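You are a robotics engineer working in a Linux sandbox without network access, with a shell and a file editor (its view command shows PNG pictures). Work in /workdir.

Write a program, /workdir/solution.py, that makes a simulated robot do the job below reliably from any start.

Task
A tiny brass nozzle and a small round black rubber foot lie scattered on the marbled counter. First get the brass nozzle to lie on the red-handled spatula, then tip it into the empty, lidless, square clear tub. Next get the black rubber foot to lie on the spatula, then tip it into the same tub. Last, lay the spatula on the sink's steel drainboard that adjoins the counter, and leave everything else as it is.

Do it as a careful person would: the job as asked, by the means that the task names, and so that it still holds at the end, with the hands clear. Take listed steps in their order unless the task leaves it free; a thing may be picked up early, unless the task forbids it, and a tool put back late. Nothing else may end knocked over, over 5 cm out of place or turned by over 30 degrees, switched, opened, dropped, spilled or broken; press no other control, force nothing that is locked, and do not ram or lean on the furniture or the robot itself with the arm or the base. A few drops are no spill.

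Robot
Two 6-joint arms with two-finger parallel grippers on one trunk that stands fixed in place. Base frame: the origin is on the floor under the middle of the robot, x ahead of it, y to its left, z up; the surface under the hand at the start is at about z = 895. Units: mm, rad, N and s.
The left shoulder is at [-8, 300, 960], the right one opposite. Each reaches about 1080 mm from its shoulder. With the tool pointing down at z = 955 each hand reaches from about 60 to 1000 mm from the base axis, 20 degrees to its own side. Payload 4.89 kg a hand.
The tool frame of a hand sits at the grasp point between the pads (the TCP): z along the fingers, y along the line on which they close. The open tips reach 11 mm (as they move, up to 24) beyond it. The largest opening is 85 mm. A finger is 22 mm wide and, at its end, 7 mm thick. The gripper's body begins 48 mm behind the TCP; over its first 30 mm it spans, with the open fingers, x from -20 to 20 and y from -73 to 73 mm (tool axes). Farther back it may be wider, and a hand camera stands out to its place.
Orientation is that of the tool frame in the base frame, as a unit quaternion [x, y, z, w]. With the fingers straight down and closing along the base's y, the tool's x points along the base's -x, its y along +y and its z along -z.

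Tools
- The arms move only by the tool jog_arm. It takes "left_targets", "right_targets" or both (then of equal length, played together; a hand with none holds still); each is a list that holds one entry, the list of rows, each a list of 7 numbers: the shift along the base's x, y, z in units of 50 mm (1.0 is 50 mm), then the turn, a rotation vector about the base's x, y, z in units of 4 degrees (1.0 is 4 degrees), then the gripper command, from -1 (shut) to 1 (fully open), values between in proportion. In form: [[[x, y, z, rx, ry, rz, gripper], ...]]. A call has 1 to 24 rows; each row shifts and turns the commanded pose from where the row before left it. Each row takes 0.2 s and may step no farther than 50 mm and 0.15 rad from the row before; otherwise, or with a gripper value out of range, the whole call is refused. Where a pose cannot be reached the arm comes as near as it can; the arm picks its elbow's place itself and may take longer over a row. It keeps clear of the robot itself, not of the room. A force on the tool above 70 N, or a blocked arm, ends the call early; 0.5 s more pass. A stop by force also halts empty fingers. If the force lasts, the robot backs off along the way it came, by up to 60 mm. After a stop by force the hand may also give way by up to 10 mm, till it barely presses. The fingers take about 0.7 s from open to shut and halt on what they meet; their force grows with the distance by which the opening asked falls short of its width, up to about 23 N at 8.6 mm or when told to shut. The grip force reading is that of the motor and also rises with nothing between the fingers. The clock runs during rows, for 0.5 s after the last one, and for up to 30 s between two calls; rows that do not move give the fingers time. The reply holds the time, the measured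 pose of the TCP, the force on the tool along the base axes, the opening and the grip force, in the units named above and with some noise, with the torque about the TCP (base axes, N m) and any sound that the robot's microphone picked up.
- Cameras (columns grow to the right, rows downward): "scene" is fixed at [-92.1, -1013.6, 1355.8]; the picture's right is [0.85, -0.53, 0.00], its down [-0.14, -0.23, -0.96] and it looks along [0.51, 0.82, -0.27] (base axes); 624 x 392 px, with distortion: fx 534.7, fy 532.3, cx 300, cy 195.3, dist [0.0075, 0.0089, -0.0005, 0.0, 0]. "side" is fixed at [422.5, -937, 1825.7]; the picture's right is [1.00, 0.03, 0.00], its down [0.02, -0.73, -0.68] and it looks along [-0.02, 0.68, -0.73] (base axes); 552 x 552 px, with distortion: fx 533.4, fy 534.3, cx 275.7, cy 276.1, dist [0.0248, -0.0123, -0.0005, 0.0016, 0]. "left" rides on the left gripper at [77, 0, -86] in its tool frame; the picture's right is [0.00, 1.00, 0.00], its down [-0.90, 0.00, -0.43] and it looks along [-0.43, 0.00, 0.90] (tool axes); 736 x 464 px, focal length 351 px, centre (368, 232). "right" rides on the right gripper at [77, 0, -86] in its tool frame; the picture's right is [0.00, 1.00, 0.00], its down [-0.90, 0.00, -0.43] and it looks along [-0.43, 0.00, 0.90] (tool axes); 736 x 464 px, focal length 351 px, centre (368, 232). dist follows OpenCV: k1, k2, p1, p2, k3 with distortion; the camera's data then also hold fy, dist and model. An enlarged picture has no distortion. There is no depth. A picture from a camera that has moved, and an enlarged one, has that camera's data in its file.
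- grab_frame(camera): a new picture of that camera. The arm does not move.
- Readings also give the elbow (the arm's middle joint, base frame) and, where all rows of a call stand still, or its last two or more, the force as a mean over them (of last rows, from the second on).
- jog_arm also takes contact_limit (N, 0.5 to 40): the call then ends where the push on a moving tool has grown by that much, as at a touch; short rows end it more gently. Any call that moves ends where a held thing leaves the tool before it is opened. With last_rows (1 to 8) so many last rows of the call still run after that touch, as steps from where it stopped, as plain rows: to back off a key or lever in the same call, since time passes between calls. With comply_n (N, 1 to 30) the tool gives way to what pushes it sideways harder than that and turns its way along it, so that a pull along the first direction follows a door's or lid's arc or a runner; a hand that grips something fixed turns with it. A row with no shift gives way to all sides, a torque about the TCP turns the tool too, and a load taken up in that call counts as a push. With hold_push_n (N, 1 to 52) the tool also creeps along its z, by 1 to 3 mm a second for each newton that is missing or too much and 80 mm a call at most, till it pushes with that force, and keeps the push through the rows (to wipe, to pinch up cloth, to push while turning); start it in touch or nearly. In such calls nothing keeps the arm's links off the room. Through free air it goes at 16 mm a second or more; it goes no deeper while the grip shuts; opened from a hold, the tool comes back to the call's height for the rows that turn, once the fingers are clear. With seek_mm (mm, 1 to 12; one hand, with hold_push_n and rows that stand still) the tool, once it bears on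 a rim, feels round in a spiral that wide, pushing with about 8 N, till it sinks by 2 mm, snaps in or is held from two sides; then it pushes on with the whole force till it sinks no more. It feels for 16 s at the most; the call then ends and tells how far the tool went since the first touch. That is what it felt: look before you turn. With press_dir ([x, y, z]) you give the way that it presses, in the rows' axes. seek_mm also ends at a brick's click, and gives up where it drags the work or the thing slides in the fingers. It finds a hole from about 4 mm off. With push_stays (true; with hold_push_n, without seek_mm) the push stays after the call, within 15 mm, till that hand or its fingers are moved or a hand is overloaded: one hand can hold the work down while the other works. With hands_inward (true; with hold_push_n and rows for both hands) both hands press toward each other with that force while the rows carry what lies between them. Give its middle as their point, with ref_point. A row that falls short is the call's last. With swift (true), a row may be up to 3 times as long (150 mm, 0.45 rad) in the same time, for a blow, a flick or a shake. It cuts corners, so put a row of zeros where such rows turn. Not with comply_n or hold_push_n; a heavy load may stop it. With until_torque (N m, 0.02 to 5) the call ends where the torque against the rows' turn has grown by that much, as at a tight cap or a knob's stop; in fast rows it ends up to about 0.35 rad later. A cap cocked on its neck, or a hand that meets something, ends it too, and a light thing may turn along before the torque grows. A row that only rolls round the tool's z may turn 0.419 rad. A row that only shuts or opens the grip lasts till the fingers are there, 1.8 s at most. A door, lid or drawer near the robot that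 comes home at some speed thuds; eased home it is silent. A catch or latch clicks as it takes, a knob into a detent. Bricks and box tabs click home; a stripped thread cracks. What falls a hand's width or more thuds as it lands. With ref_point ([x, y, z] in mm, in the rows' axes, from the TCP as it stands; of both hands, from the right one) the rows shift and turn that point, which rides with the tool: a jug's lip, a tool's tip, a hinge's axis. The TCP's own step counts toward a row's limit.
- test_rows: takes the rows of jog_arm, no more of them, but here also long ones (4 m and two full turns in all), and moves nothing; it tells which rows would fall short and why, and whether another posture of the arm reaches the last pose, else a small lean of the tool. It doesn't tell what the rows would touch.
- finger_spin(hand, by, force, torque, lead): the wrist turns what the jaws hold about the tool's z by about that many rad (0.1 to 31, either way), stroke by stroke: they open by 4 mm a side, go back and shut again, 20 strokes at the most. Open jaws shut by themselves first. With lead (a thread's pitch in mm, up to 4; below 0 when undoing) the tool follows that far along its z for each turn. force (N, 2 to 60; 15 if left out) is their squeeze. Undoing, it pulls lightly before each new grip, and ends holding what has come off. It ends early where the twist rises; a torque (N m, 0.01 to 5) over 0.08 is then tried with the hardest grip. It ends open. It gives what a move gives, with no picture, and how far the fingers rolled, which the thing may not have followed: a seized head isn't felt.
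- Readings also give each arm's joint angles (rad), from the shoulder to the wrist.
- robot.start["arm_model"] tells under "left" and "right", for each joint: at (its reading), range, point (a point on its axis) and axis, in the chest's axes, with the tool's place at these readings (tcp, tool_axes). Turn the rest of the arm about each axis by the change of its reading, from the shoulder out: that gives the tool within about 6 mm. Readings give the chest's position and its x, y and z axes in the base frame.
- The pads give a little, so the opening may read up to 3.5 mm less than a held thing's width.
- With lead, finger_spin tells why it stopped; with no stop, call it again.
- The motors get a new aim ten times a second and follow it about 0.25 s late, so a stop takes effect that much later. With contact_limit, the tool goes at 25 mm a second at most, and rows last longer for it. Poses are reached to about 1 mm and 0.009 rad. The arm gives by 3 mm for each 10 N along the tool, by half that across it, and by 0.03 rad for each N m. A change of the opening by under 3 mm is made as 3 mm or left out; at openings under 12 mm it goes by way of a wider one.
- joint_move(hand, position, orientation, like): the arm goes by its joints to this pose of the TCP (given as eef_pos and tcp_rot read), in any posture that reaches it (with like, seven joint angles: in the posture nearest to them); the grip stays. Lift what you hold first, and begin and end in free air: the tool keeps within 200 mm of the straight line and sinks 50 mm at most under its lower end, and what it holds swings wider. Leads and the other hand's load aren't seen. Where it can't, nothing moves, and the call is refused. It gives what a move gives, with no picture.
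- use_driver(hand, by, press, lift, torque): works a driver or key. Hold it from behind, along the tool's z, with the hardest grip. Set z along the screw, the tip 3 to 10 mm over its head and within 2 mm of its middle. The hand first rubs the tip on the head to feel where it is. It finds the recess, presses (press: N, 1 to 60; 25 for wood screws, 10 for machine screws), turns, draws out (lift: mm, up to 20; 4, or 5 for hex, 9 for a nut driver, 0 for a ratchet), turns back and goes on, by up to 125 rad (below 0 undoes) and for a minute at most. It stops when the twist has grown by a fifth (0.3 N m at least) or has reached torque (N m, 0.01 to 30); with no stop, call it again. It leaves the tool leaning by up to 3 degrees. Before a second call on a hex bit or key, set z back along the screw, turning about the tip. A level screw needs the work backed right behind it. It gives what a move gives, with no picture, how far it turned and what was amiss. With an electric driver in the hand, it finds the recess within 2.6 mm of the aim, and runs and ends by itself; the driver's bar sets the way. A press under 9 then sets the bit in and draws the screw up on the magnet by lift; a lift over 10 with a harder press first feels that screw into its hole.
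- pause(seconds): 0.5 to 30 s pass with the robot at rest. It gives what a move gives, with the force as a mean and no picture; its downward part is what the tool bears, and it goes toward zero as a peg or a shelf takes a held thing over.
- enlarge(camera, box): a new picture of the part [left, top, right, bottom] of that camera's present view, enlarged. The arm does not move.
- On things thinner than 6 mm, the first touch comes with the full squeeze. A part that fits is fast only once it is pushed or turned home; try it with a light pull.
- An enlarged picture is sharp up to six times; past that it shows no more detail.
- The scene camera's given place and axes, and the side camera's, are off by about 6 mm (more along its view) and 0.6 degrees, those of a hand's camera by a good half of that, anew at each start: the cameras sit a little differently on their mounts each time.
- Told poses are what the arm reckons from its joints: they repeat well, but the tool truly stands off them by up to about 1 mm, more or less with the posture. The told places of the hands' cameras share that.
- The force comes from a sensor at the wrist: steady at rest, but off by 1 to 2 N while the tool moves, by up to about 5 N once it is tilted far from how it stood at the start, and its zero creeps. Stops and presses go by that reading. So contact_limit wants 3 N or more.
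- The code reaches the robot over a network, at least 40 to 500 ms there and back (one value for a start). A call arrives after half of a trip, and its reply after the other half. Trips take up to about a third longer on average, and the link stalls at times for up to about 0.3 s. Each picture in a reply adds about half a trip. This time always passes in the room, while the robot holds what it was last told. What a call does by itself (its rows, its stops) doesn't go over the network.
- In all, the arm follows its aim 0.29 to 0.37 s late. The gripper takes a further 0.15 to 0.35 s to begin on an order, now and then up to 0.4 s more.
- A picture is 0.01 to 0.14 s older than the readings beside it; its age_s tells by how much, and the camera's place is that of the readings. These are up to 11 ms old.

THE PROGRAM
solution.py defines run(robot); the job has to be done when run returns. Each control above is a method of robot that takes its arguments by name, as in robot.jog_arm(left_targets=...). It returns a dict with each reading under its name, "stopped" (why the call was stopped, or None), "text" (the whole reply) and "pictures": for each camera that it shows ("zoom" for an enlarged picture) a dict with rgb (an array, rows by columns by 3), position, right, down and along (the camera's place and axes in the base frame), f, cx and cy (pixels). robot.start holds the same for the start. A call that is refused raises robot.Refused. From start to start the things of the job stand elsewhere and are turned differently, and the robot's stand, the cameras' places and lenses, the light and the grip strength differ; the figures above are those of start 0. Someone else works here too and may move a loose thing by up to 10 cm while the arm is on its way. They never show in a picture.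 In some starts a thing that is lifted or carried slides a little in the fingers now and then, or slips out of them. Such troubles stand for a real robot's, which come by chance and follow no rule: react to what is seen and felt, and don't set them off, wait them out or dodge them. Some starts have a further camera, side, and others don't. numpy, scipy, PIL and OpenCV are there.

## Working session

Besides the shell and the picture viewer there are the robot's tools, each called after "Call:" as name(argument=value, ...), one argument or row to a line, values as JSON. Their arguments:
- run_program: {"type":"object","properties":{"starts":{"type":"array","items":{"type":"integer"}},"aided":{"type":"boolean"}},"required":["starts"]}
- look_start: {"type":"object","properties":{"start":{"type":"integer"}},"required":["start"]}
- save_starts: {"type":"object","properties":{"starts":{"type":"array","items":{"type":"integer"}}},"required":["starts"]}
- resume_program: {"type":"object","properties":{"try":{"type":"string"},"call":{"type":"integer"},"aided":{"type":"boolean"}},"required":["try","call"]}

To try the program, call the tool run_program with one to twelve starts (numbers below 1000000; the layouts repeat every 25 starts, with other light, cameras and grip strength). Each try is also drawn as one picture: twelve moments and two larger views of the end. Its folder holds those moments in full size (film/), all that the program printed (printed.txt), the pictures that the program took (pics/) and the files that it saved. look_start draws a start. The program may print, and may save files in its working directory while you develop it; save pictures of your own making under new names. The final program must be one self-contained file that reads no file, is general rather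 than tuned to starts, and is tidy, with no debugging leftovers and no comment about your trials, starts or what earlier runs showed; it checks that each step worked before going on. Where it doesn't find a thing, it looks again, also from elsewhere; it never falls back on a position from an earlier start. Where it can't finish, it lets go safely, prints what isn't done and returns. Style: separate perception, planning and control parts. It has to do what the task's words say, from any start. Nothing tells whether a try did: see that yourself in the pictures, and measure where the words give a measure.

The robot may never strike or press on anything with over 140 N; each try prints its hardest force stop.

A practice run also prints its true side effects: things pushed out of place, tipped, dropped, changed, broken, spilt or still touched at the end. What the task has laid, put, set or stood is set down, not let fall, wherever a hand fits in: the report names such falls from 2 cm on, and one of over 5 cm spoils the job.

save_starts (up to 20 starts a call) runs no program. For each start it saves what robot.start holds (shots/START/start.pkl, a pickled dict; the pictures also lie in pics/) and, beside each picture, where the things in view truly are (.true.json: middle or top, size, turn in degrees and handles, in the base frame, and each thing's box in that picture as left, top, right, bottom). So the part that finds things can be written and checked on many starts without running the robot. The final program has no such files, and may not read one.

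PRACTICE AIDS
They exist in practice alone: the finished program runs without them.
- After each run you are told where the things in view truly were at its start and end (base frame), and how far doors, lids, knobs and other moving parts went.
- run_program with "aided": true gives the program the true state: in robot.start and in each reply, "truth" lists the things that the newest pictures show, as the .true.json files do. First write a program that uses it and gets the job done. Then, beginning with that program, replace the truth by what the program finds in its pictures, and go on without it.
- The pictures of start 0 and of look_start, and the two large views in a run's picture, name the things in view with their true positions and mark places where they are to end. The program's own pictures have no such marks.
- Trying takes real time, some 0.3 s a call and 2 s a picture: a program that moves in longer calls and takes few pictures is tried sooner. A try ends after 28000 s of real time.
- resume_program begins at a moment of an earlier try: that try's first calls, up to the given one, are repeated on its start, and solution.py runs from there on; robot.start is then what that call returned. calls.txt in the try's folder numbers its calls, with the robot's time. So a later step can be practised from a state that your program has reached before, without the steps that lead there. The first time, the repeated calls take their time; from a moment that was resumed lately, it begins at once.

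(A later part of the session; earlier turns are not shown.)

```bash
cd /workdir && sed -n 1,480p solution.py
```

```text
"""Tip the brass nozzle and the rubber foot into the clear tub with the spatula.

The right hand does the work: it sets each part on the spatula's blade, takes
the handle, tips the part into the tub and at last lays the spatula on the
drainboard.  The left hand only lends its camera.  Units are mm, rad and N,
in the robot's base frame.

After some shared geometry come perception, planning, control and the job.
"""
import itertools
from contextlib import suppress
from dataclasses import dataclass, replace

import cv2
import numpy as np
from scipy import ndimage, optimize, stats
from scipy.spatial.transform import Rotation

UP = np.array([0.0, 0.0, 1.0])
NOMINAL_COUNTER_Z = 895.0
DRAINBOARD_DEPTH = 23.0

# The spatula, measured along its axis from the middle of the red handle.
HANDLE_LENGTH, HANDLE_WIDTH, HANDLE_HEIGHT = 174.0, 17.0, 9.0
BLADE_ROOT, BLADE_TIP, BLADE_WIDTH, BLADE_HEIGHT = 79.0, 163.0, 52.0, 8.0
LOAD_POINT = np.array([124.0, 0.0, BLADE_HEIGHT])

# The tub: half sizes of its rim's outer lip, of its opening and of its floor.
TUB_HEIGHT, TUB_CORNER = 125.0, 21.0
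TUB_LIP = np.array([80.5, 70.5])
TUB_OPENING = np.array([73.5, 63.5])
TUB_FLOOR = np.array([63.0, 53.0])

FULLY_OPEN = 85.0


class Setback(Exception):
    """A step did not work out; the job looks again and goes on from what it sees."""


def unit(angle):
    """The level unit vector with this heading."""
    return np.stack([np.cos(angle), np.sin(angle), np.zeros_like(angle, float)], axis=-1)


def wrap(angle):
    return (angle + np.pi) % (2 * np.pi) - np.pi


def at_height(point, z):
    return np.array([point[0], point[1], z], float)


def level_distance(a, b):
    return np.linalg.norm((np.asarray(a) - b)[..., :2], axis=-1)


def turned(vectors):
    """The rotation matrices of these rotation vectors."""
    vectors = np.array(vectors, float)
    return Rotation.from_rotvec(vectors.reshape(-1, 3)).as_matrix().reshape(vectors.shape + (3,))


def combinations(*choices):
    """All combinations of the choices, as one array for each of them."""
    return np.array(list(itertools.product(*choices)), float).T


class Pose:
    """A frame, or a stack of frames: the origin and, as columns, the axes."""

    def __init__(self, place, axes):
        shape = np.broadcast_shapes(np.shape(place)[:-1], np.shape(axes)[:-2])
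        self.place = np.array(np.broadcast_to(place, shape + (3,)), float)
        self.axes = np.array(np.broadcast_to(axes, shape + (3, 3)), float)

    @classmethod
    def level(cls, place, heading):
        """The pose of a thing that lies flat, with its origin on its underside."""
        return cls(place, turned(np.multiply.outer(heading, UP)))

    @property
    def heading(self):
        return np.arctan2(self.axes[..., 1, 0], self.axes[..., 0, 0])

    def __getitem__(self, index):
        return Pose(self.place[index], self.axes[index])

    def __matmul__(self, other):
        return Pose(self.place + (self.axes @ other.place[..., None])[..., 0],
                    self.axes @ other.axes)

    def inverse(self):
        axes = np.swapaxes(self.axes, -1, -2)
        return Pose(-(axes @ self.place[..., None])[..., 0], axes)

    def shifted(self, shift):
        return Pose(self.place + shift, self.axes)

    def raised(self, height):
        return self.shifted(np.multiply.outer(height, UP))

    def backed(self, distance):
        """A hand's pose drawn back along its fingers."""
        return self.shifted(-distance * self.axes[..., 2])

    def to_base(self, points):
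        place = self.place[..., None, :] if self.place.ndim > 1 else self.place
        return place + np.asarray(points, float) @ np.swapaxes(self.axes, -1, -2)

    def to_own(self, points):
        return (np.asarray(points, float) - self.place) @ self.axes


def spatula_balls():
    """Balls (x, y, z, radius) along the handle and round the blade."""
    handle = [(x, 0, HANDLE_HEIGHT / 2, 9) for x in np.linspace(-80, BLADE_ROOT, 12)]
    edge = BLADE_WIDTH / 2 - 4
    sides = [(x, y, BLADE_HEIGHT / 2, 5) for x in np.linspace(BLADE_ROOT + 4, BLADE_TIP - 4, 8)
             for y in (-edge, edge)]
    tip = [(BLADE_TIP - 4, y, BLADE_HEIGHT / 2, 5) for y in (-edge / 2, 0, edge / 2)]
    return np.array(handle + sides + tip, float)


@dataclass(frozen=True, eq=False)
class Thing:
    """One of the things that are handled.

    `balls` cover it, in its own frame.  The fingers come down with `opening`.
    `pinches` are tried in turn: the fingertips' height over its underside,
    and the least and the greatest width that tell of a sound grip there.
    The two parts are a stem with a wider head: `cylinders` has the radius and
    both ends of each, from the stem's end on.
    """
    name: str
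    balls: np.ndarray
    opening: float
    pinches: tuple
    cylinders: tuple = ()

    @property
    def topple(self):
        """How far a part that stands on its stem turns until it lies on its side."""
        (thin, _, neck), (wide, _, _) = self.cylinders
        return np.arctan2(neck, wide - thin)

    @property
    def toppled(self):
        """Its pose then, seen from the ground under the end of its stem, which points along x."""
        height = self.cylinders[0][0] * np.sin(self.topple)
        return Pose(height * UP, turned([0.0, -self.topple, 0.0]))


NOZZLE = Thing("brass nozzle", np.array([[0.0, 0, 11, 12]]), 38.0, ((9.5, 7, 14), (1.0, 7, 26)),
               ((5.2, 0.0, 16.0), (9.0, 16.0, 22.0)))
FOOT = Thing("rubber foot", np.array([[0.0, 0, 7, 14]]), 46.0, ((7.0, 11, 31), (1.0, 7, 31)),
             ((7.6, 0.0, 11.2), (14.0, 11.2, 14.0)))
SPATULA = Thing("spatula", spatula_balls(), 34.0, ((0.7, 7, 22),))


# =============================================================================
# Perception
# =============================================================================

CAMERA_PLACE = np.array([77.0, 0.0, -86.0])
CAMERA_AXES = np.array([[0.0, 1.0, 0.0], [-0.9028, 0.0, -0.43], [-0.43, 0.0, 0.9028]])
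CAMERA_F, CAMERA_CENTRE = 351.3, np.array([368.0, 232.0])
# Where the open gripper shows in its own camera's picture (left half, pixels).
GRIPPER_OUTLINE = np.array([
    [-40, 430], [20, 385], [120, 362], [150, 335], [195, 290], [222, 272], [262, 274],
    [270, 345], [240, 420], [245, 445], [368, 445], [368, 500], [-40, 500]], float)


@dataclass
class Grid:
    """A level raster: rows run along the base's x, columns along its y."""
    corner: np.ndarray
    shape: tuple
    cell: float

    @classmethod
    def spanning(cls, low, high, cell):
        low, high = np.array(low[:2], float), np.array(high[:2], float)
        return cls(low, tuple(np.ceil((high - low) / cell).astype(int) + 1), cell)

    @classmethod
    def around(cls, point, radius, cell):
        return cls.spanning(np.array(point[:2]) - radius, np.array(point[:2]) + radius, cell)

    def place(self, index):
        return self.corner + np.asarray(index, float) * self.cell

    def index(self, points):
        return (np.asarray(points, float)[..., :2] - self.corner) / self.cell

    def cells(self, z):
        places = self.place(np.moveaxis(np.indices(self.shape), 0, -1))
        return np.dstack([places, np.full(self.shape, z)])

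    def sample(self, raster, points):
        index = np.moveaxis(self.index(points), -1, 0)
        values = ndimage.map_coordinates(raster, index.reshape(2, -1), order=1, mode="nearest")
        return values.reshape(index.shape[1:])


SURVEY_GRID = Grid.spanning([150, -850], [950, 350], 2.0)


class View:
    """A picture from the camera of a fully open hand, and its geometry.

    `mount` is the error of the camera's mounting in the tool's axes: a shift
    and a rotation vector.
    """

    def __init__(self, picture, side, tool_axes, mount):
        self.picture, self.side, self.tool_axes = picture, side, tool_axes
        self.rgb = np.asarray(picture["rgb"], np.float32)
        self.grey = self.rgb.mean(axis=2)
        self.f, self.centre = picture["f"], np.array([picture["cx"], picture["cy"]]) - 0.5
        self.told_axes = np.array([picture[k] for k in ("right", "down", "along")], float)
        self.clear = self._beside_gripper()
        self.set_mount(mount)

    def set_mount(self, mount):
        self.origin = np.asarray(self.picture["position"], float) + self.tool_axes @ mount[:3]
        self.axes = self.told_axes @ turned(self.tool_axes @ mount[3:]).T

    def _beside_gripper(self):
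        clear = np.ones(self.grey.shape, np.uint8)
        for mirror in (1, -1):
            slopes = (GRIPPER_OUTLINE - CAMERA_CENTRE) * [mirror, 1] / CAMERA_F
            rays = np.c_[slopes, np.ones(len(slopes))] @ CAMERA_AXES @ self.tool_axes.T
            seen = rays @ self.told_axes.T
            pixels = self.centre + self.f * seen[:, :2] / np.maximum(seen[:, 2:], 0.05)
            cv2.fillPoly(clear, [pixels.round().astype(np.int32)], 0)
        return clear

    def hide(self, centres, radii):
        """Mark what these balls cover in the picture as hidden."""
        for centre, radius in zip(centres, radii):
            size = self.pixel_size(centre)
            if size * self.f > radius:
                middle = np.clip(self.project(centre), -20000, 20000)
                cv2.circle(self.clear, tuple(map(int, middle)), int(radius / size), 0, -1)

    def project(self, points):
        seen = (np.asarray(points, float) - self.origin) @ self.axes.T
        return self.centre + self.f * seen[..., :2] / np.maximum(seen[..., 2:], 1.0)

    def rays(self, pixels):
        slopes = (np.asarray(pixels, float) - self.centre) / self.f
        return slopes @ self.axes[:2] + self.axes[2]

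    def on_plane(self, pixels, z):
        rays = self.rays(pixels)
        return self.origin + rays * (z - self.origin[2]) / np.minimum(rays[..., 2:], -1e-3)

    def shows(self, points):
        """Whether these points lie in the picture and are not hidden."""
        return self.sample(self.clear, points)

    def sample(self, mask, points):
        """Whether these points show where the mask, which is as large as the picture, is set."""
        pixels = self.project(points).reshape(-1, 2)
        inside = ndimage.map_coordinates(mask.astype(np.uint8), pixels.T[::-1], order=0, cval=0)
        return inside.reshape(np.shape(points)[:-1]) > 0

    def pixel_size(self, point):
        return float((np.asarray(point) - self.origin) @ self.axes[2]) / self.f

    def footprint(self, z):
        """A grid over the part of the plane z that the picture shows well."""
        return Grid.around(self.on_plane(self.centre, z), 400.0, 1.25)

    def rectify(self, image, grid, z):
        """The image as it lies on the level plane z, and where it is valid."""
        steps = np.array([[0, grid.cell, 0], [grid.cell, 0, 0],
                          at_height(grid.corner, z) - self.origin]).T
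        lens = np.array([[self.f, 0, self.centre[0]], [0, self.f, self.centre[1]], [0, 0, 1]])
        homography, size = lens @ self.axes @ steps, grid.shape[::-1]
        flat = cv2.warpPerspective(image, homography, size, borderMode=cv2.BORDER_REPLICATE,
                                   flags=cv2.INTER_LINEAR | cv2.WARP_INVERSE_MAP)
        valid = cv2.warpPerspective(self.clear, homography, size,
                                    flags=cv2.INTER_NEAREST | cv2.WARP_INVERSE_MAP)
        rows, columns = np.ogrid[:grid.shape[0], :grid.shape[1]]
        ahead = homography[2, 0] * columns + homography[2, 1] * rows + homography[2, 2] > 1.0
        return flat, (valid > 0) & ahead


def blur(image, sigma):
    return cv2.GaussianBlur(np.asarray(image, np.float32), (0, 0), sigma)


def disc(radius):
    return cv2.getStructuringElement(cv2.MORPH_ELLIPSE, (2 * int(round(radius)) + 1,) * 2)


def morph(mask, operation, radius):
    return cv2.morphologyEx(mask.astype(np.uint8), operation, disc(radius)) > 0


def texture(view, grid, z):
    """The fine pattern on the plane z, freed of shading and exposure."""
    flat, valid = view.rectify(np.log(view.grey + 8.0), grid, z)
    fine = blur(flat, 1.5 / grid.cell)
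    return fine - blur(flat, 7.0 / grid.cell), morph(valid, cv2.MORPH_ERODE, 6.0 / grid.cell)


def peak_offset(before, peak, after):
    return 0.5 * (before - after) / min(before - 2 * peak + after, -1e-9)


def match_patches(first, second, grid, half=16, search=12):
    """Pairs of places at which two textures show the same patch of marble."""
    (image_a, valid_a), (image_b, valid_b) = first, second
    reach, pairs = half + search, []
    usable = ndimage.minimum_filter(valid_a & valid_b, 2 * half + 9, mode="constant")
    for row in range(reach, grid.shape[0] - reach, half + 4):
        for column in range(reach, grid.shape[1] - reach, half + 4):
            if not usable[row, column]:
                continue
            patch = image_a[row - half:row + half + 1, column - half:column + half + 1]
            field = image_b[row - reach:row + reach + 1, column - reach:column + reach + 1]
            score = cv2.matchTemplate(field, patch, cv2.TM_CCOEFF_NORMED)
            i, j = np.unravel_index(score.argmax(), score.shape)
            if score[i, j] < 0.8 or not (0 < i < 2 * search and 0 < j < 2 * search):
                continue
            across, along = score[i - 1:i + 2, j], score[i, j - 1:j + 2]
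            if score[i, j] - max(across[[0, 2]].mean(), along[[0, 2]].mean()) < 0.02:
                continue
            shift = np.array([i + peak_offset(*across), j + peak_offset(*along)]) - search
            pairs.append([grid.place([row, column]), grid.place([row, column] + shift)])
    return np.array(pairs).reshape(-1, 2, 2)


def calibrate(views, grid):
    """Each camera's mounting error and the counter's height, from the marble.

    They are chosen so that the pattern lies at the same place in all views.
    """
    nominal = np.r_[np.zeros(12), NOMINAL_COUNTER_Z]
    spread = np.r_[([4.0] * 3 + [0.008] * 3) * 2, 0.1]

    def apply(trial):
        mounts = {"right": trial[:6], "left": trial[6:12]}
        for view in views:
            view.set_mount(mounts[view.side])
        return mounts, float(trial[12])

    def misfit(trial):
        _, z = apply(trial)
        gaps = [(a.on_plane(in_a, z) - b.on_plane(in_b, z))[:, :2].ravel()
                for a, in_a, b, in_b in matches]
        return np.concatenate(gaps + [(trial - nominal) / spread])

    state = nominal
    for _ in range(2):
        _, level = apply(state)
        textures = [texture(view, grid, level) for view in views]
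        matches = []
        for (a, on_a), (b, on_b) in itertools.combinations(zip(views, textures), 2):
            pairs = match_patches(on_a, on_b, grid)
            points = np.concatenate([pairs, np.full((len(pairs), 2, 1), level)], axis=2)
            matches.append((a, a.project(points[:, 0]), b, b.project(points[:, 1])))
        state = optimize.least_squares(misfit, state, loss="soft_l1", x_scale=spread).x
    return apply(state)


def rounded_outline(half, z, count=96):
    """Points round a level rounded rectangle with the tub's corners."""
    angles = np.linspace(0, 2 * np.pi, count, endpoint=False)
    rays = np.stack([np.cos(angles), np.sin(angles)], axis=1)
    reach = np.full(count, half.max() * 1.5)
    for _ in range(12):
        reach -= rounded_distance(rays * reach[:, None], half)
    return np.c_[rays * reach[:, None], np.full(count, z)]


def rounded_distance(points, half):
    """Level distance from such a rectangle's outline, negative inside it."""
    beyond = np.abs(points[..., :2]) - (half - TUB_CORNER)
    return (np.linalg.norm(np.maximum(beyond, 0), axis=-1)
            + np.minimum(beyond.max(axis=-1), 0) - TUB_CORNER)


LIP_OUTLINE = rounded_outline(TUB_LIP, TUB_HEIGHT - 1.0)
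FLOOR_OUTLINE = rounded_outline(TUB_FLOOR, 2.0)


def plastic_edges(view, near):
    """Thin lines that are bluer than what is round them, as clear plastic's edges are."""
    width = max(3.0 / view.pixel_size(near), 2.0)
    blue = blur(np.log(view.rgb[..., 2] + 10) - np.log(view.rgb[..., 0] + 10), 0.35 * width)
    blue = np.clip(128 + 500 * (blue - np.median(blue)), 0, 255)
    round_about = cv2.medianBlur(blue.round().astype(np.uint8), 2 * int(2.5 * width) + 1)
    return np.clip((blue - round_about) / 15.0, -1, 1).astype(np.float32)


def outline_score(view, edges, outline):
    """Mean edge strength along the outline; what is hidden counts as little."""
    shown = view.shows(outline)
    values = ndimage.map_coordinates(edges, view.project(outline).T[::-1], order=1)
    return float(values[shown].sum() / max(shown.sum(), 0.5 * len(outline)))


def tub_guesses(views, grid, z, count=3):
    """The placements whose lip best matches the edges at the height of the tub's rim."""
    total, seen = np.zeros(grid.shape, np.float32), np.zeros(grid.shape, np.float32)
    for view in views:
        edges = plastic_edges(view, view.on_plane(view.centre, z + TUB_HEIGHT))
        flat, valid = view.rectify(edges, grid, z + TUB_HEIGHT - 1.0)
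        total += flat * valid
        seen += valid
    evidence = blur(total / np.maximum(seen, 1), 1.5 / grid.cell)
    half = int(110 / grid.cell)
    best, headings = np.full(grid.shape, -1.0, np.float32), np.zeros(grid.shape)
    for heading in np.radians(np.arange(0, 180, 3)):
        kernel = np.zeros((2 * half + 1,) * 2, np.float32)
        lip = Pose.level(np.zeros(3), heading).to_base(LIP_OUTLINE)[:, :2] / grid.cell
        cv2.polylines(kernel, [(lip[:, ::-1] + half).round().astype(np.int32)], True, 1.0)
        score = cv2.filter2D(evidence, -1, kernel / kernel.sum(), borderType=cv2.BORDER_CONSTANT)
        headings[score > best] = heading
        best = np.maximum(best, score)
    guesses = []
    for _ in range(count):
        row, column = np.unravel_index(best.argmax(), best.shape)
        guesses.append(Pose.level(at_height(grid.place([row, column]), z), headings[row, column]))
        cv2.circle(best, (int(column), int(row)), int(30 / grid.cell), -1.0, -1)
    return guesses


def fit_tub(view, near, radius):
    """The tub within `radius` of `near` that best fits the view, and how well it does."""
    edges = plastic_edges(view, near + TUB_HEIGHT * UP)

    def score(trial):
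        tub = Pose.level(at_height(trial, near[2]), trial[2] / 80.0)
        return (0.75 * outline_score(view, edges, tub.to_base(LIP_OUTLINE))
                + 0.25 * outline_score(view, edges, tub.to_base(FLOOR_OUTLINE)))

    fits = []
    for guess in tub_guesses([view], Grid.around(near, radius + 110, 2.0), near[2], 2):
        start = np.r_[guess.place[:2], 80.0 * guess.heading]
        simplex = start + np.vstack([np.zeros(3), 2.0 * np.eye(3)])
        fits.append(optimize.minimize(lambda trial: -score(trial), start, method="Nelder-Mead",
                                      options={"initial_simplex": simplex, "xatol": 0.1}))
    best = min(fits, key=lambda fit: fit.fun)
    return Pose.level(at_height(best.x, near[2]), best.x[2] / 80.0), -best.fun


def find_tub(views, grid, z):
    """The tub, fitted in the view that looks down on it most steeply; None if there is none."""
    fits = [(None, 0.45)]
    for guess in tub_guesses(views, grid, z):
        showing = [view for view in views if view.shows(guess.to_base(LIP_OUTLINE)).mean() > 0.8]
        if showing:
            steepest = min(showing, key=lambda view: level_distance(view.origin, guess.place))
            fits.append(fit_tub(steepest, guess.place, 15.0))
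    return max(fits, key=lambda fit: fit[1])[0]


def colours(view):
    """Logarithms of red, green and blue, with the light's colour cast taken out."""
    logs = np.log(view.rgb + 6.0)
    cast = np.median((logs - logs[..., 1:2])[view.clear > 0][::7], axis=0)
    return logs - cast


def red_mask(view):
    """What is as red as the handle, with the paler patches where a lamp shines back from it."""
    logs = colours(view)
    red, yellow = logs[..., 0] - logs[..., 1], logs[..., 1] - logs[..., 2]
    reddish = (red > 0.3) & (yellow < np.maximum(0.25, red / 2))
    return ndimage.binary_propagation(reddish & (red > 0.55), mask=reddish)


def blobs(mask):
    """The row and column indices of each connected part of the mask."""
    labels, _ = ndimage.label(mask)
```

```bash
cd /workdir && sed -n 480,960p solution.py
```

```text
    labels, _ = ndimage.label(mask)
    return [np.argwhere(labels[box] == k + 1) + [box[0].start, box[1].start]
            for k, box in enumerate(ndimage.find_objects(labels))]


def largest_blob(mask, what):
    if not mask.any():
        raise Setback(f"the {what} is not in sight")
    largest = np.zeros(mask.shape, bool)
    largest[tuple(max(blobs(mask), key=len).T)] = True
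    return largest


def principal_axes(points):
    """Heading of the points' longest spread, and how many times longer than wide it is."""
    variances, vectors = np.linalg.eigh(np.cov(points.T) + 1e-6 * np.eye(2))
    return np.arctan2(vectors[1, 1], vectors[0, 1]), np.sqrt(variances[1] / variances[0])


# The likeness that is taken for a blade which is out of sight.
UNSEEN_BLADE = -0.2


def blade_likeness(view, spatula):
    """How plain and white the blade of this spatula would be, but for a part on it."""
    along, across = np.meshgrid(np.arange(92, 152, 2.0), np.arange(-20, 21, 2.0))
    face = spatula.to_base(np.stack([along, across, np.full_like(along, BLADE_HEIGHT)], axis=-1))
    shown = view.shows(face)
    if shown.mean() < 0.6:
        return UNSEEN_BLADE
    pixels = np.moveaxis(view.project(face), -1, 0)[::-1]
    shade = np.log(ndimage.map_coordinates(view.grey, pixels, order=1) + 6.0)
    bare = shown & ~morph(shade < np.percentile(shade[shown], 70) - 0.45, cv2.MORPH_DILATE, 4)
    judged = bare if bare.sum() >= 100 else shown
    detail = np.abs(blur(shade, 1.0) - ndimage.median_filter(shade, 11))[judged]
    white = np.log(np.percentile(view.grey[view.clear > 0][::7], 70) + 6.0)
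    dimness = max(white - np.median(shade[judged]) - 0.25, 0.0)
    return float(-np.log(np.percentile(detail, 60) / 0.008 + 0.1) - 4.0 * dimness)


def find_spatula(view, grid, z, expected=None):
    """The spatula lying flat on the plane z, and the length of handle that shows."""
    red, valid = view.rectify(red_mask(view).astype(np.float32), grid, z + HANDLE_HEIGHT / 2)
    for cells in sorted(blobs((red > 0.5) & valid), key=len, reverse=True)[:3]:
        if len(cells) * grid.cell ** 2 < 40 * HANDLE_WIDTH:
            break
        points = grid.place(cells)
        (_, _), sides, angle = cv2.minAreaRect(points.astype(np.float32))
        heading = np.radians(angle) + (np.pi / 2 if sides[1] > sides[0] else 0.0)
        if min(sides) > 2 * HANDLE_WIDTH or max(sides) > HANDLE_LENGTH + 25:
            continue
        if max(sides) > 0.8 * HANDLE_LENGTH:
            heading = principal_axes(points)[0]
        middle = at_height(points.mean(axis=0), z)
        along = (points - middle[:2]) @ unit(heading)[:2]
        ends = np.array([along.min(), along.max()])
        whole = view.shows(middle + 4 * UP + (ends + [-8, 8])[:, None] * unit(heading))
        if not whole.any() or (whole.all() and np.ptp(ends) < HANDLE_LENGTH - 15):
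            continue
        centres = ends + np.array([1, -1]) * HANDLE_LENGTH / 2
        centre = middle + centres[whole].mean() * unit(heading)
        options = [Pose.level(centre, heading + turn) for turn in (0.0, np.pi)]
        likeness = [blade_likeness(view, option) + 1.3 * is_near(option, expected, 15.0, 0.15)
                    for option in options]
        if abs(likeness[0] - likeness[1]) > 0.4:
            return options[int(np.argmax(likeness))], float(np.ptp(ends))
    return None, 0.0


def handle_rays(view):
    """For each long red blob that shows whole, the rays to its two ends."""
    red = morph(red_mask(view), cv2.MORPH_CLOSE, 3) & (view.clear > 0)
    for cells in (cells for cells in blobs(red) if len(cells) > 300):
        heading, slenderness = principal_axes(cells)
        middle, way = cells.mean(axis=0), unit(heading)[:2]
        ends = np.percentile((cells - middle) @ way, [1, 99])
        beyond = view.rays((middle + np.outer(ends + [-10, 10], way))[:, ::-1])
        if slenderness > 3.0 and view.shows(view.origin + 100.0 * beyond).all():
            rays = view.rays((middle + np.outer(ends, way))[:, ::-1])
            yield rays / np.linalg.norm(rays, axis=-1, keepdims=True)


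def crossing(here, first, there, second):
    """Where two rays come nearest to each other, and how far apart they pass."""
    ranges = np.linalg.lstsq(np.c_[first, -second], there - here, rcond=None)[0]
    points = np.array([here + ranges[0] * first, there + ranges[1] * second])
    return points.mean(axis=0), np.linalg.norm(points[0] - points[1])


def spatula_between(butt, neck):
    """The spatula's pose with its handle running from the one point to the other."""
    way = (neck - butt) / np.linalg.norm(neck - butt)
    return (Pose.level((butt + neck) / 2, np.arctan2(way[1], way[0]))
            @ Pose(np.zeros(3), turned([0.0, -np.arcsin(way[2]), 0.0]))
            @ Pose(-HANDLE_HEIGHT / 2 * UP, np.eye(3)))


def triangulate_spatula(views, ground):
    """The spatula at any height and slope, from the two views that fix it best; or None.

    Its blade is at the end where one shows, and where it bears on the `ground`.
    """
    strips = [(view.origin, rays) for view in views for rays in handle_rays(view)]
    fits = [(None, 25.0)]
    for (here, first), (there, second) in itertools.combinations(strips, 2):
        for matched in (second, second[::-1]):
            ends, misses = zip(*(crossing(here, a, there, b) for a, b in zip(first, matched)))
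            excess = np.linalg.norm(ends[0] - ends[1]) - HANDLE_LENGTH
            parallax = np.linalg.norm(np.cross(first, matched), axis=-1).min()
            fits.append((ends, (2.0 + max(misses) + abs(excess)) / max(parallax, 0.01)))
    ends = min(fits, key=lambda fit: fit[1])[0]
    if ends is None:
        return None

    def merit(spatula):
        tips = spatula.to_base([[-HANDLE_LENGTH / 2, 0, 0], [BLADE_TIP, 0, 0]])
        off_ground = abs(min(tip[2] - ground(tip) for tip in tips))
        return sum(blade_likeness(view, spatula) for view in views) - max(off_ground - 10, 0) / 5

    return max(spatula_between(*ends), spatula_between(*ends[::-1]), key=merit)


def shows_handle(view, spatula):
    """Whether the view shows red all along this spatula's handle."""
    handle = spatula.to_base(np.linspace([-70, 0, HANDLE_HEIGHT], [70, 0, HANDLE_HEIGHT], 30))
    shown = handle[view.shows(handle)]
    return len(shown) > 5 and view.sample(red_mask(view), shown).mean() > 0.7


def is_near(pose, other, distance, angle):
    return bool(other is not None and level_distance(pose.place, other.place) < distance
                and abs(wrap(pose.heading - other.heading)) < angle)


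def handle_slope(view, hand):
    """The angle of the held handle about the line on which the fingers close, or None.

    It points to the row of the picture at which its width would vanish.
    """
    red = morph(red_mask(view), cv2.MORPH_OPEN, 2)
    widths = np.bincount(max(blobs(red), key=len, default=np.zeros((0, 2), int))[:, 0])
    rows = np.flatnonzero(widths)[20:-20]
    if len(rows) < 120:
        return None
    line = stats.siegelslopes(widths[rows], (rows - view.centre[1]) / view.f)
    way = (line[0] * view.axes[2] - line[1] * view.axes[1]) @ hand.axes
    return np.arctan2(-way[2], way[0])


def small_blobs(mask, grid, areas):
    """The mask's compact blobs with an area in this range, each as a mask of its own."""
    for cells in blobs(mask):
        if areas[0] < len(cells) * grid.cell ** 2 < areas[1] and principal_axes(cells)[1] < 2.4:
            blob = np.zeros(mask.shape, bool)
            blob[tuple(cells.T)] = True
            yield blob


def middle_of(blob, grid, z):
    return at_height(grid.place(np.argwhere(blob).mean(axis=0)), z)


def find_nozzle(view, grid, z):
    """Small brass-coloured blobs on the plane z, and how yellow they are."""
    logs, valid = view.rectify(colours(view), grid, z + 8.0)
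    yellow, red = logs[..., 1] - logs[..., 2], logs[..., 0] - logs[..., 1]
    brass = (yellow > 0.25) & (red > 0.04) & (red < 0.5) & valid
    return [(middle_of(blob, grid, z), np.median(yellow[blob]))
            for blob in small_blobs(morph(brass, cv2.MORPH_CLOSE, 2 / grid.cell), grid, (110, 700))]


def find_foot(view, grid, z):
    """Small black discs on the plane z, and how cleanly they stand out (up to 1).

    The marble's blots are paler, have blurred edges and run out into veins.
    """
    shade, valid = view.rectify(np.log(view.rgb.max(axis=2) + 6.0), grid, z + 5.0)
    white = blur(cv2.dilate(blur(shade, 3 / grid.cell), disc(24 / grid.cell)), 8 / grid.cell)
    dark = cv2.morphologyEx((white - shade) * valid, cv2.MORPH_OPEN, disc(7 / grid.cell))
    darkest = dark > np.maximum(cv2.dilate(dark, disc(20 / grid.cell)) - 0.3, 0.7)
    found = []
    for blob in small_blobs(darkest, grid, (160, 1100)):
        away = cv2.distanceTransform((~blob).astype(np.uint8), cv2.DIST_L2, 5) * grid.cell
        black = np.median(shade[morph(blob, cv2.MORPH_ERODE, 1)])
        edge = np.median(shade[(away > 3) & (away < 7.6)]) - black
        beyond = np.percentile(shade[(away > 9) & (away < 16)], 25) - black
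        depth, apart = np.median(white[blob]) - black, min(edge, beyond)
        if valid[away < 3].all() and depth + edge > 2.0 and apart > 0.6:
            found.append((middle_of(blob, grid, z), (apart / depth) ** 3))
    return found


PART_FINDERS = {NOZZLE: find_nozzle, FOOT: find_foot}


def shown_outline(part, view, grid, z):
    """The cells of a small grid round the part in which the view shows it."""
    logs, _ = view.rectify(colours(view), grid, z)
    shade, yellow = logs.max(axis=2), logs[..., 1] - logs[..., 2]
    if part is NOZZLE:
        glare = shade > np.percentile(shade, 90) + 0.1
        brass = (yellow > 0.4 * np.percentile(yellow, 96)) | glare
        mask, thinnest = morph(brass, cv2.MORPH_CLOSE, 1.5 / grid.cell), 1.5
    else:
        black, white = np.percentile(shade, [10, 70])
        mask, thinnest = shade < black + 0.33 * (white - black), 3.5
    mask = morph(mask, cv2.MORPH_OPEN, thinnest / grid.cell)
    return largest_blob(ndimage.binary_fill_holes(mask), part.name)


def model_outline(part, pose, view, grid, z):
    """The cells in which the view would show the part, if it were at this pose."""
    ring = 0.96 * unit(np.linspace(0, 2 * np.pi, 16, endpoint=False))
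    mask = np.zeros(grid.shape, np.uint8)
    for radius, *ends in part.cylinders:
        rims = pose.to_base(np.concatenate([radius * ring + end * UP for end in ends]))
        cells = grid.index(view.on_plane(view.project(rims), z))[:, ::-1]
        cv2.fillConvexPoly(mask, cv2.convexHull(cells.round().astype(np.int32)), 1)
    return mask > 0


def find_toppled(part, view, place):
    """The pose of the part at this place if its outline shows it on its side; else None."""
    grid, z, length = Grid.around(place, 26.0, 0.25), place[2] + 8.0, part.cylinders[-1][-1]
    shown = shown_outline(part, view, grid, z)
    middle = middle_of(shown, grid, z)

    def fit(pose):
        pose = pose.shifted(at_height(middle - pose.to_base(length / 2 * UP), 0.0))
        pose = pose.shifted(middle - middle_of(model_outline(part, pose, view, grid, z), grid, z))
        outline = model_outline(part, pose, view, grid, z)
        return (outline & shown).sum() / (outline | shown).sum(), pose

    on_stem, on_head = Pose(place, np.eye(3)), Pose(place + length * UP, turned([0.0, np.pi, 0.0]))
    standing = max(fit(on_stem)[0], fit(on_head)[0])
    overlap, pose = max((fit(Pose.level(place, heading) @ part.toppled)
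                         for heading in np.radians(np.arange(0, 360, 6))), key=lambda fit: fit[0])
    return pose if overlap > max(standing, 0.74) else None

# The marble goes on up the backsplash, so the counter looks this much deeper than it is.
BACKSPLASH_BLEED = 9.0


def pattern_agreement(views, grid, z):
    """For each cell, how well the steepest view of it agrees with another on the plane z.

    It is high on bare marble alone: the pattern must vary both ways, which
    leaves out straight edges.
    """
    cells = grid.cells(z)
    slopes, valids, slants = [], [], []
    for view in views:
        pattern, valid = texture(view, grid, z)
        slopes.append(np.array(np.gradient(pattern)) * valid)
        valids.append(valid)
        slants.append(np.where(valid, level_distance(cells, view.origin), np.inf))
    steepest, window = np.argmin(slants, axis=0), 9.0 / grid.cell
    best = np.zeros(grid.shape, np.float32)
    for i, j in itertools.combinations(range(len(views)), 2):
        both = valids[i] & valids[j]
        wanted = both & ((steepest == i) | (steepest == j))
        if wanted.any():
            (ax, ay), (bx, by) = slopes[i] * both, slopes[j] * both
            ways = [(ax, bx), (ay, by), (ax + ay, bx + by), (ax - ay, bx - by)]
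            agreement = np.min([2 * blur(a * b, window) / (blur(a * a + b * b, window) + 2e-5)
                                for a, b in ways], axis=0)
            best = np.maximum(best, agreement * wanted)
    return best


def signed_distance(mask, cell):
    """Distance to the mask's edge, positive inside it."""
    return (ndimage.distance_transform_edt(mask) - ndimage.distance_transform_edt(~mask)) * cell


class Counter:
    """The marbled counter: its outline, and where unknown things stand on it."""

    def __init__(self, views, grid, z, tub):
        self.grid, self.z = grid, z
        marble = morph(pattern_agreement(views, grid, z) > 0.5, cv2.MORPH_OPEN, 8 / grid.cell)
        marble = morph(marble, cv2.MORPH_CLOSE, 12 / grid.cell)
        bare = largest_blob(morph(marble, cv2.MORPH_OPEN, 30 / grid.cell), "counter")

        cells = grid.cells(z)
        x, y = cells[..., 0], cells[..., 1]
        self.front = float(x[bare].min())
        backs = np.where(bare, x, -np.inf).max(axis=0)[bare.any(axis=0)]
        lefts = np.where(bare, y, -np.inf).max(axis=1)[bare.any(axis=1)]
        self.back = np.percentile(backs, 75) - BACKSPLASH_BLEED
        self.left = np.percentile(lefts, 75)

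        unexplained = ~bare & (rounded_distance(tub.to_own(cells), TUB_LIP) > 35)
        clutter = morph(unexplained & (self.inside(cells) > 0), cv2.MORPH_OPEN, 45 / grid.cell)
        clutter[:, 0] = True
        self._to_clutter = -signed_distance(clutter, grid.cell)

    def inside(self, points):
        """How far the points lie within the counter's edges."""
        x, y = points[..., 0], points[..., 1]
        return np.minimum(np.minimum(x - self.front, self.back - x), self.left - y)

    def to_clutter(self, points):
        """Level distance to what is no part of the job, or was not seen."""
        return self.grid.sample(self._to_clutter, points)


class Drainboard:
    """The plain, patternless stretch of steel to the left of the counter."""

    def __init__(self, views, counter):
        self.z = counter.z - DRAINBOARD_DEPTH
        self.grid = grid = Grid.spanning([counter.front, counter.left],
                                         [counter.back, counter.left + 560], 2.0)
        roughness = np.full(grid.shape, np.inf, np.float32)
        for view in views:
            pattern, valid = texture(view, grid, self.z)
            rough = np.sqrt(blur(pattern ** 2 * valid, 5.0 / grid.cell))
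            roughness = np.minimum(roughness, np.where(valid, rough, np.inf))
        plain = morph(roughness < 0.02, cv2.MORPH_CLOSE, 6 / grid.cell)
        plain = np.pad(morph(plain, cv2.MORPH_OPEN, 50 / grid.cell)[1:-1, 1:-1], 1)
        self._inside = signed_distance(largest_blob(plain, "drainboard"), grid.cell)

    def inside(self, points):
        """How far the points lie within its edges."""
        return self.grid.sample(self._inside, points)


class World:
    """What is known of the scene; `poses` has None for a thing that is lost or held."""

    def __init__(self, views):
        self.mounts, z = calibrate(views, SURVEY_GRID)
        overhead = [view for view in views if view.side == "right"]
        self.tub = find_tub(overhead, SURVEY_GRID, z)
        if self.tub is None:
            raise Setback("the tub is not in sight")
        self.counter = Counter(overhead, SURVEY_GRID, z, self.tub)
        self.drainboard = Drainboard(views, self.counter)
        self.poses = dict.fromkeys((SPATULA, NOZZLE, FOOT))
        for thing in self.poses:
            self.poses[thing] = self.search(thing, overhead, all_seen=True)

    def in_tub(self, point):
        return rounded_distance(self.tub.to_own(point), TUB_FLOOR) < 0

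    def on_blade(self, point, margin=0.0):
        if self.poses[SPATULA] is None:
            return False
        along, across, _ = self.poses[SPATULA].to_own(point)
        return (BLADE_ROOT + margin < along < BLADE_TIP - margin
                and abs(across) < BLADE_WIDTH / 2 - margin)

    def ground(self, point):
        """The height of the counter or the drainboard under this point."""
        return self.drainboard.z if self.drainboard.inside(point) > -20 else self.counter.z

    def flat_under(self, pose):
        """The pose of a thing that has come to lie flat below this pose."""
        return Pose.level(at_height(pose.place, self.ground(pose.place)), pose.heading)

    def is_propped(self, spatula):
        """Whether the spatula at this pose leans or lies on something, such as the tub."""
        ends = spatula.to_base([[-HANDLE_LENGTH / 2, 0, 0], [HANDLE_LENGTH / 2, 0, 0]])
        return max(end[2] - self.ground(end) for end in ends) > 12.0

    def sightings(self, thing, view, grid):
        """Poses at which the view may show the thing, each with a weight."""
        levels = {self.ground(corner) for corner in grid.cells(0.0)[::40, ::40].reshape(-1, 3)}
        if thing is SPATULA:
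            found = [find_spatula(view, grid, z, self.poses[SPATULA]) for z in levels]
            return [(pose, length) for pose, length in found
                    if pose is not None and self.ground(pose.place) == pose.place[2]]
        found = [(place, strength) for z in levels
                 for place, strength in PART_FINDERS[thing](view, grid, z)
                 if self.ground(place) == z
                 and max(self.counter.inside(place), self.drainboard.inside(place)) > 5]
        return [(Pose.level(self._settled(place, view), 0.0), weight) for place, weight in found]

    def _settled(self, place, view):
        """A part's place, allowing for the blade's height if it lies on that."""
        higher = view.on_plane(view.project(place), place[2] + BLADE_HEIGHT)
        return higher if self.on_blade(higher) else place

    def sight(self, thing, view):
        """The thing's pose, if the view shows it not far from where it was; else None."""
        known = self.poses[thing]
        if thing is SPATULA and self.is_propped(known):
            return known if shows_handle(view, known) else None
        found = self.sightings(thing, view, Grid.around(known.place, 230.0, 1.25))
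        return max(found, key=lambda sighting: sighting[1])[0] if found else None

    def search(self, thing, views, all_seen):
        """The thing's pose on which these views agree best, or None.

        Only once all of the counter has been seen is a doubtful sighting taken,
        or a spatula taken to lie flat although the views don't fix its height.
        """
        if thing is SPATULA:
            spatula = triangulate_spatula(views, self.ground)
            if spatula is not None:
                return spatula if self.is_propped(spatula) else self.flat_under(spatula)
            if not all_seen:
                return None
        found = [(pose, weight, level_distance(view.origin, pose.place)) for view in views
                 for pose, weight in self.sightings(thing, view, view.footprint(self.counter.z))]

        def votes(pose):
            return sum(weight for other, weight, _ in found if is_near(other, pose, 20.0, 0.3))

        merits = [(pose, votes(pose) + weight - 0.001 * slant) for pose, weight, slant in found
                  if all_seen or votes(pose) > 0.6]
        return max(merits, key=lambda merit: merit[1])[0] if merits else None

    def watch_tub(self, view):
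        """Follow the tub if it has been moved; tells whether the view shows where it is."""
        if view.shows(self.tub.to_base(LIP_OUTLINE)).mean() < 0.5:
            return False
        tub, score = fit_tub(view, self.tub.place, 120.0)
        if score < 0.3:
            return False
        # Being nearly square, the tub fits almost as well a quarter turn further on.
        turn = wrap(4 * (tub.heading - self.tub.heading)) / 4
        tub = Pose.level(tub.place, self.tub.heading + turn)
        blur_of_view = 4.0 + 0.015 * level_distance(view.origin, tub.place)
        if not is_near(tub, self.tub, blur_of_view, blur_of_view / 60):
            self.tub = tub
        return True


# =============================================================================
# Planning
# =============================================================================

FINGERS_DOWN, HALF_FINGER = np.diag([-1.0, 1.0, -1.0]), 11.0
ARM_BASE = np.array([60.0, -420.0, 960.0])
UPPER_ARM, FOREARM, WRIST_OFFSET, WRIST_LINK, HAND_LENGTH = 425.0, 392.0, 134.0, 100.0, 242.0
SHOULDER_BULGE, LONGEST_SPAN, SHORTEST_SPAN, ROLL_LIMIT = 211.0, 808.0, 140.0, 3.03

# Fittings on the wall behind the counter: how far they may stand out from the
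# backsplash, and between which heights over the counter.
FAUCET = (72.0, 295.0, 425.0)
SHELF = (350.0, 700.0, 2000.0)
SINK_SPLASHBACK = (60.0, -50.0, 425.0)
# The sink's rolled rim runs level with the counter: its distance from that, and its radius.
SINK_RIM_OFFSET, SINK_RIM_RADIUS = 41.0, 25.0
CLUTTER_HEIGHT = 200.0
# How high the spatula's handle reaches when it stands in the tub.
PROPPED_HEIGHT = 220.0
# How far behind the counter's front the room is free for the elbows.
AISLE = 440.0

MARGIN = 10.0
LOW_HOVER, HIGH_HOVER, CARRY_GAP = 32.0, 150.0, 35.0
STEEPEST_TIP, SPOUT_HIGHEST, SPOUT_LOWEST = 0.95, TUB_HEIGHT + 45.0, 50.0


def fingertip_reach(opening):
    """How far the fingertips stand out beyond the TCP."""
    return np.interp(opening, [17, 30, 50, 70, 85], [24.0, 23.5, 20.9, 16.3, 10.9])


def hand_pose(state):
    """The pose for a hand's state: its place, its heading and the level way its wrist leans.

    The heading is the way from the camera to the fingers.
    """
    state = np.asarray(state, float)
    lean = np.stack([-state[..., 5], state[..., 4], np.zeros(state.shape[:-1])], axis=-1)
    return Pose(state[..., :3], turned(lean) @ turned(state[..., 3:4] * UP) @ FINGERS_DOWN)


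def pitched(place, heading, pitch):
    """A hand's pose with its wrist leaning along its heading."""
    turn = turned(np.multiply.outer(pitch, [0.0, 1.0, 0.0])) @ FINGERS_DOWN
    return Pose.level(place, heading) @ Pose(np.zeros(3), turn)


def spaced(states, step, turn):
    """States along these corners at no more than the given steps; each corner comes twice."""
    legs = []
```

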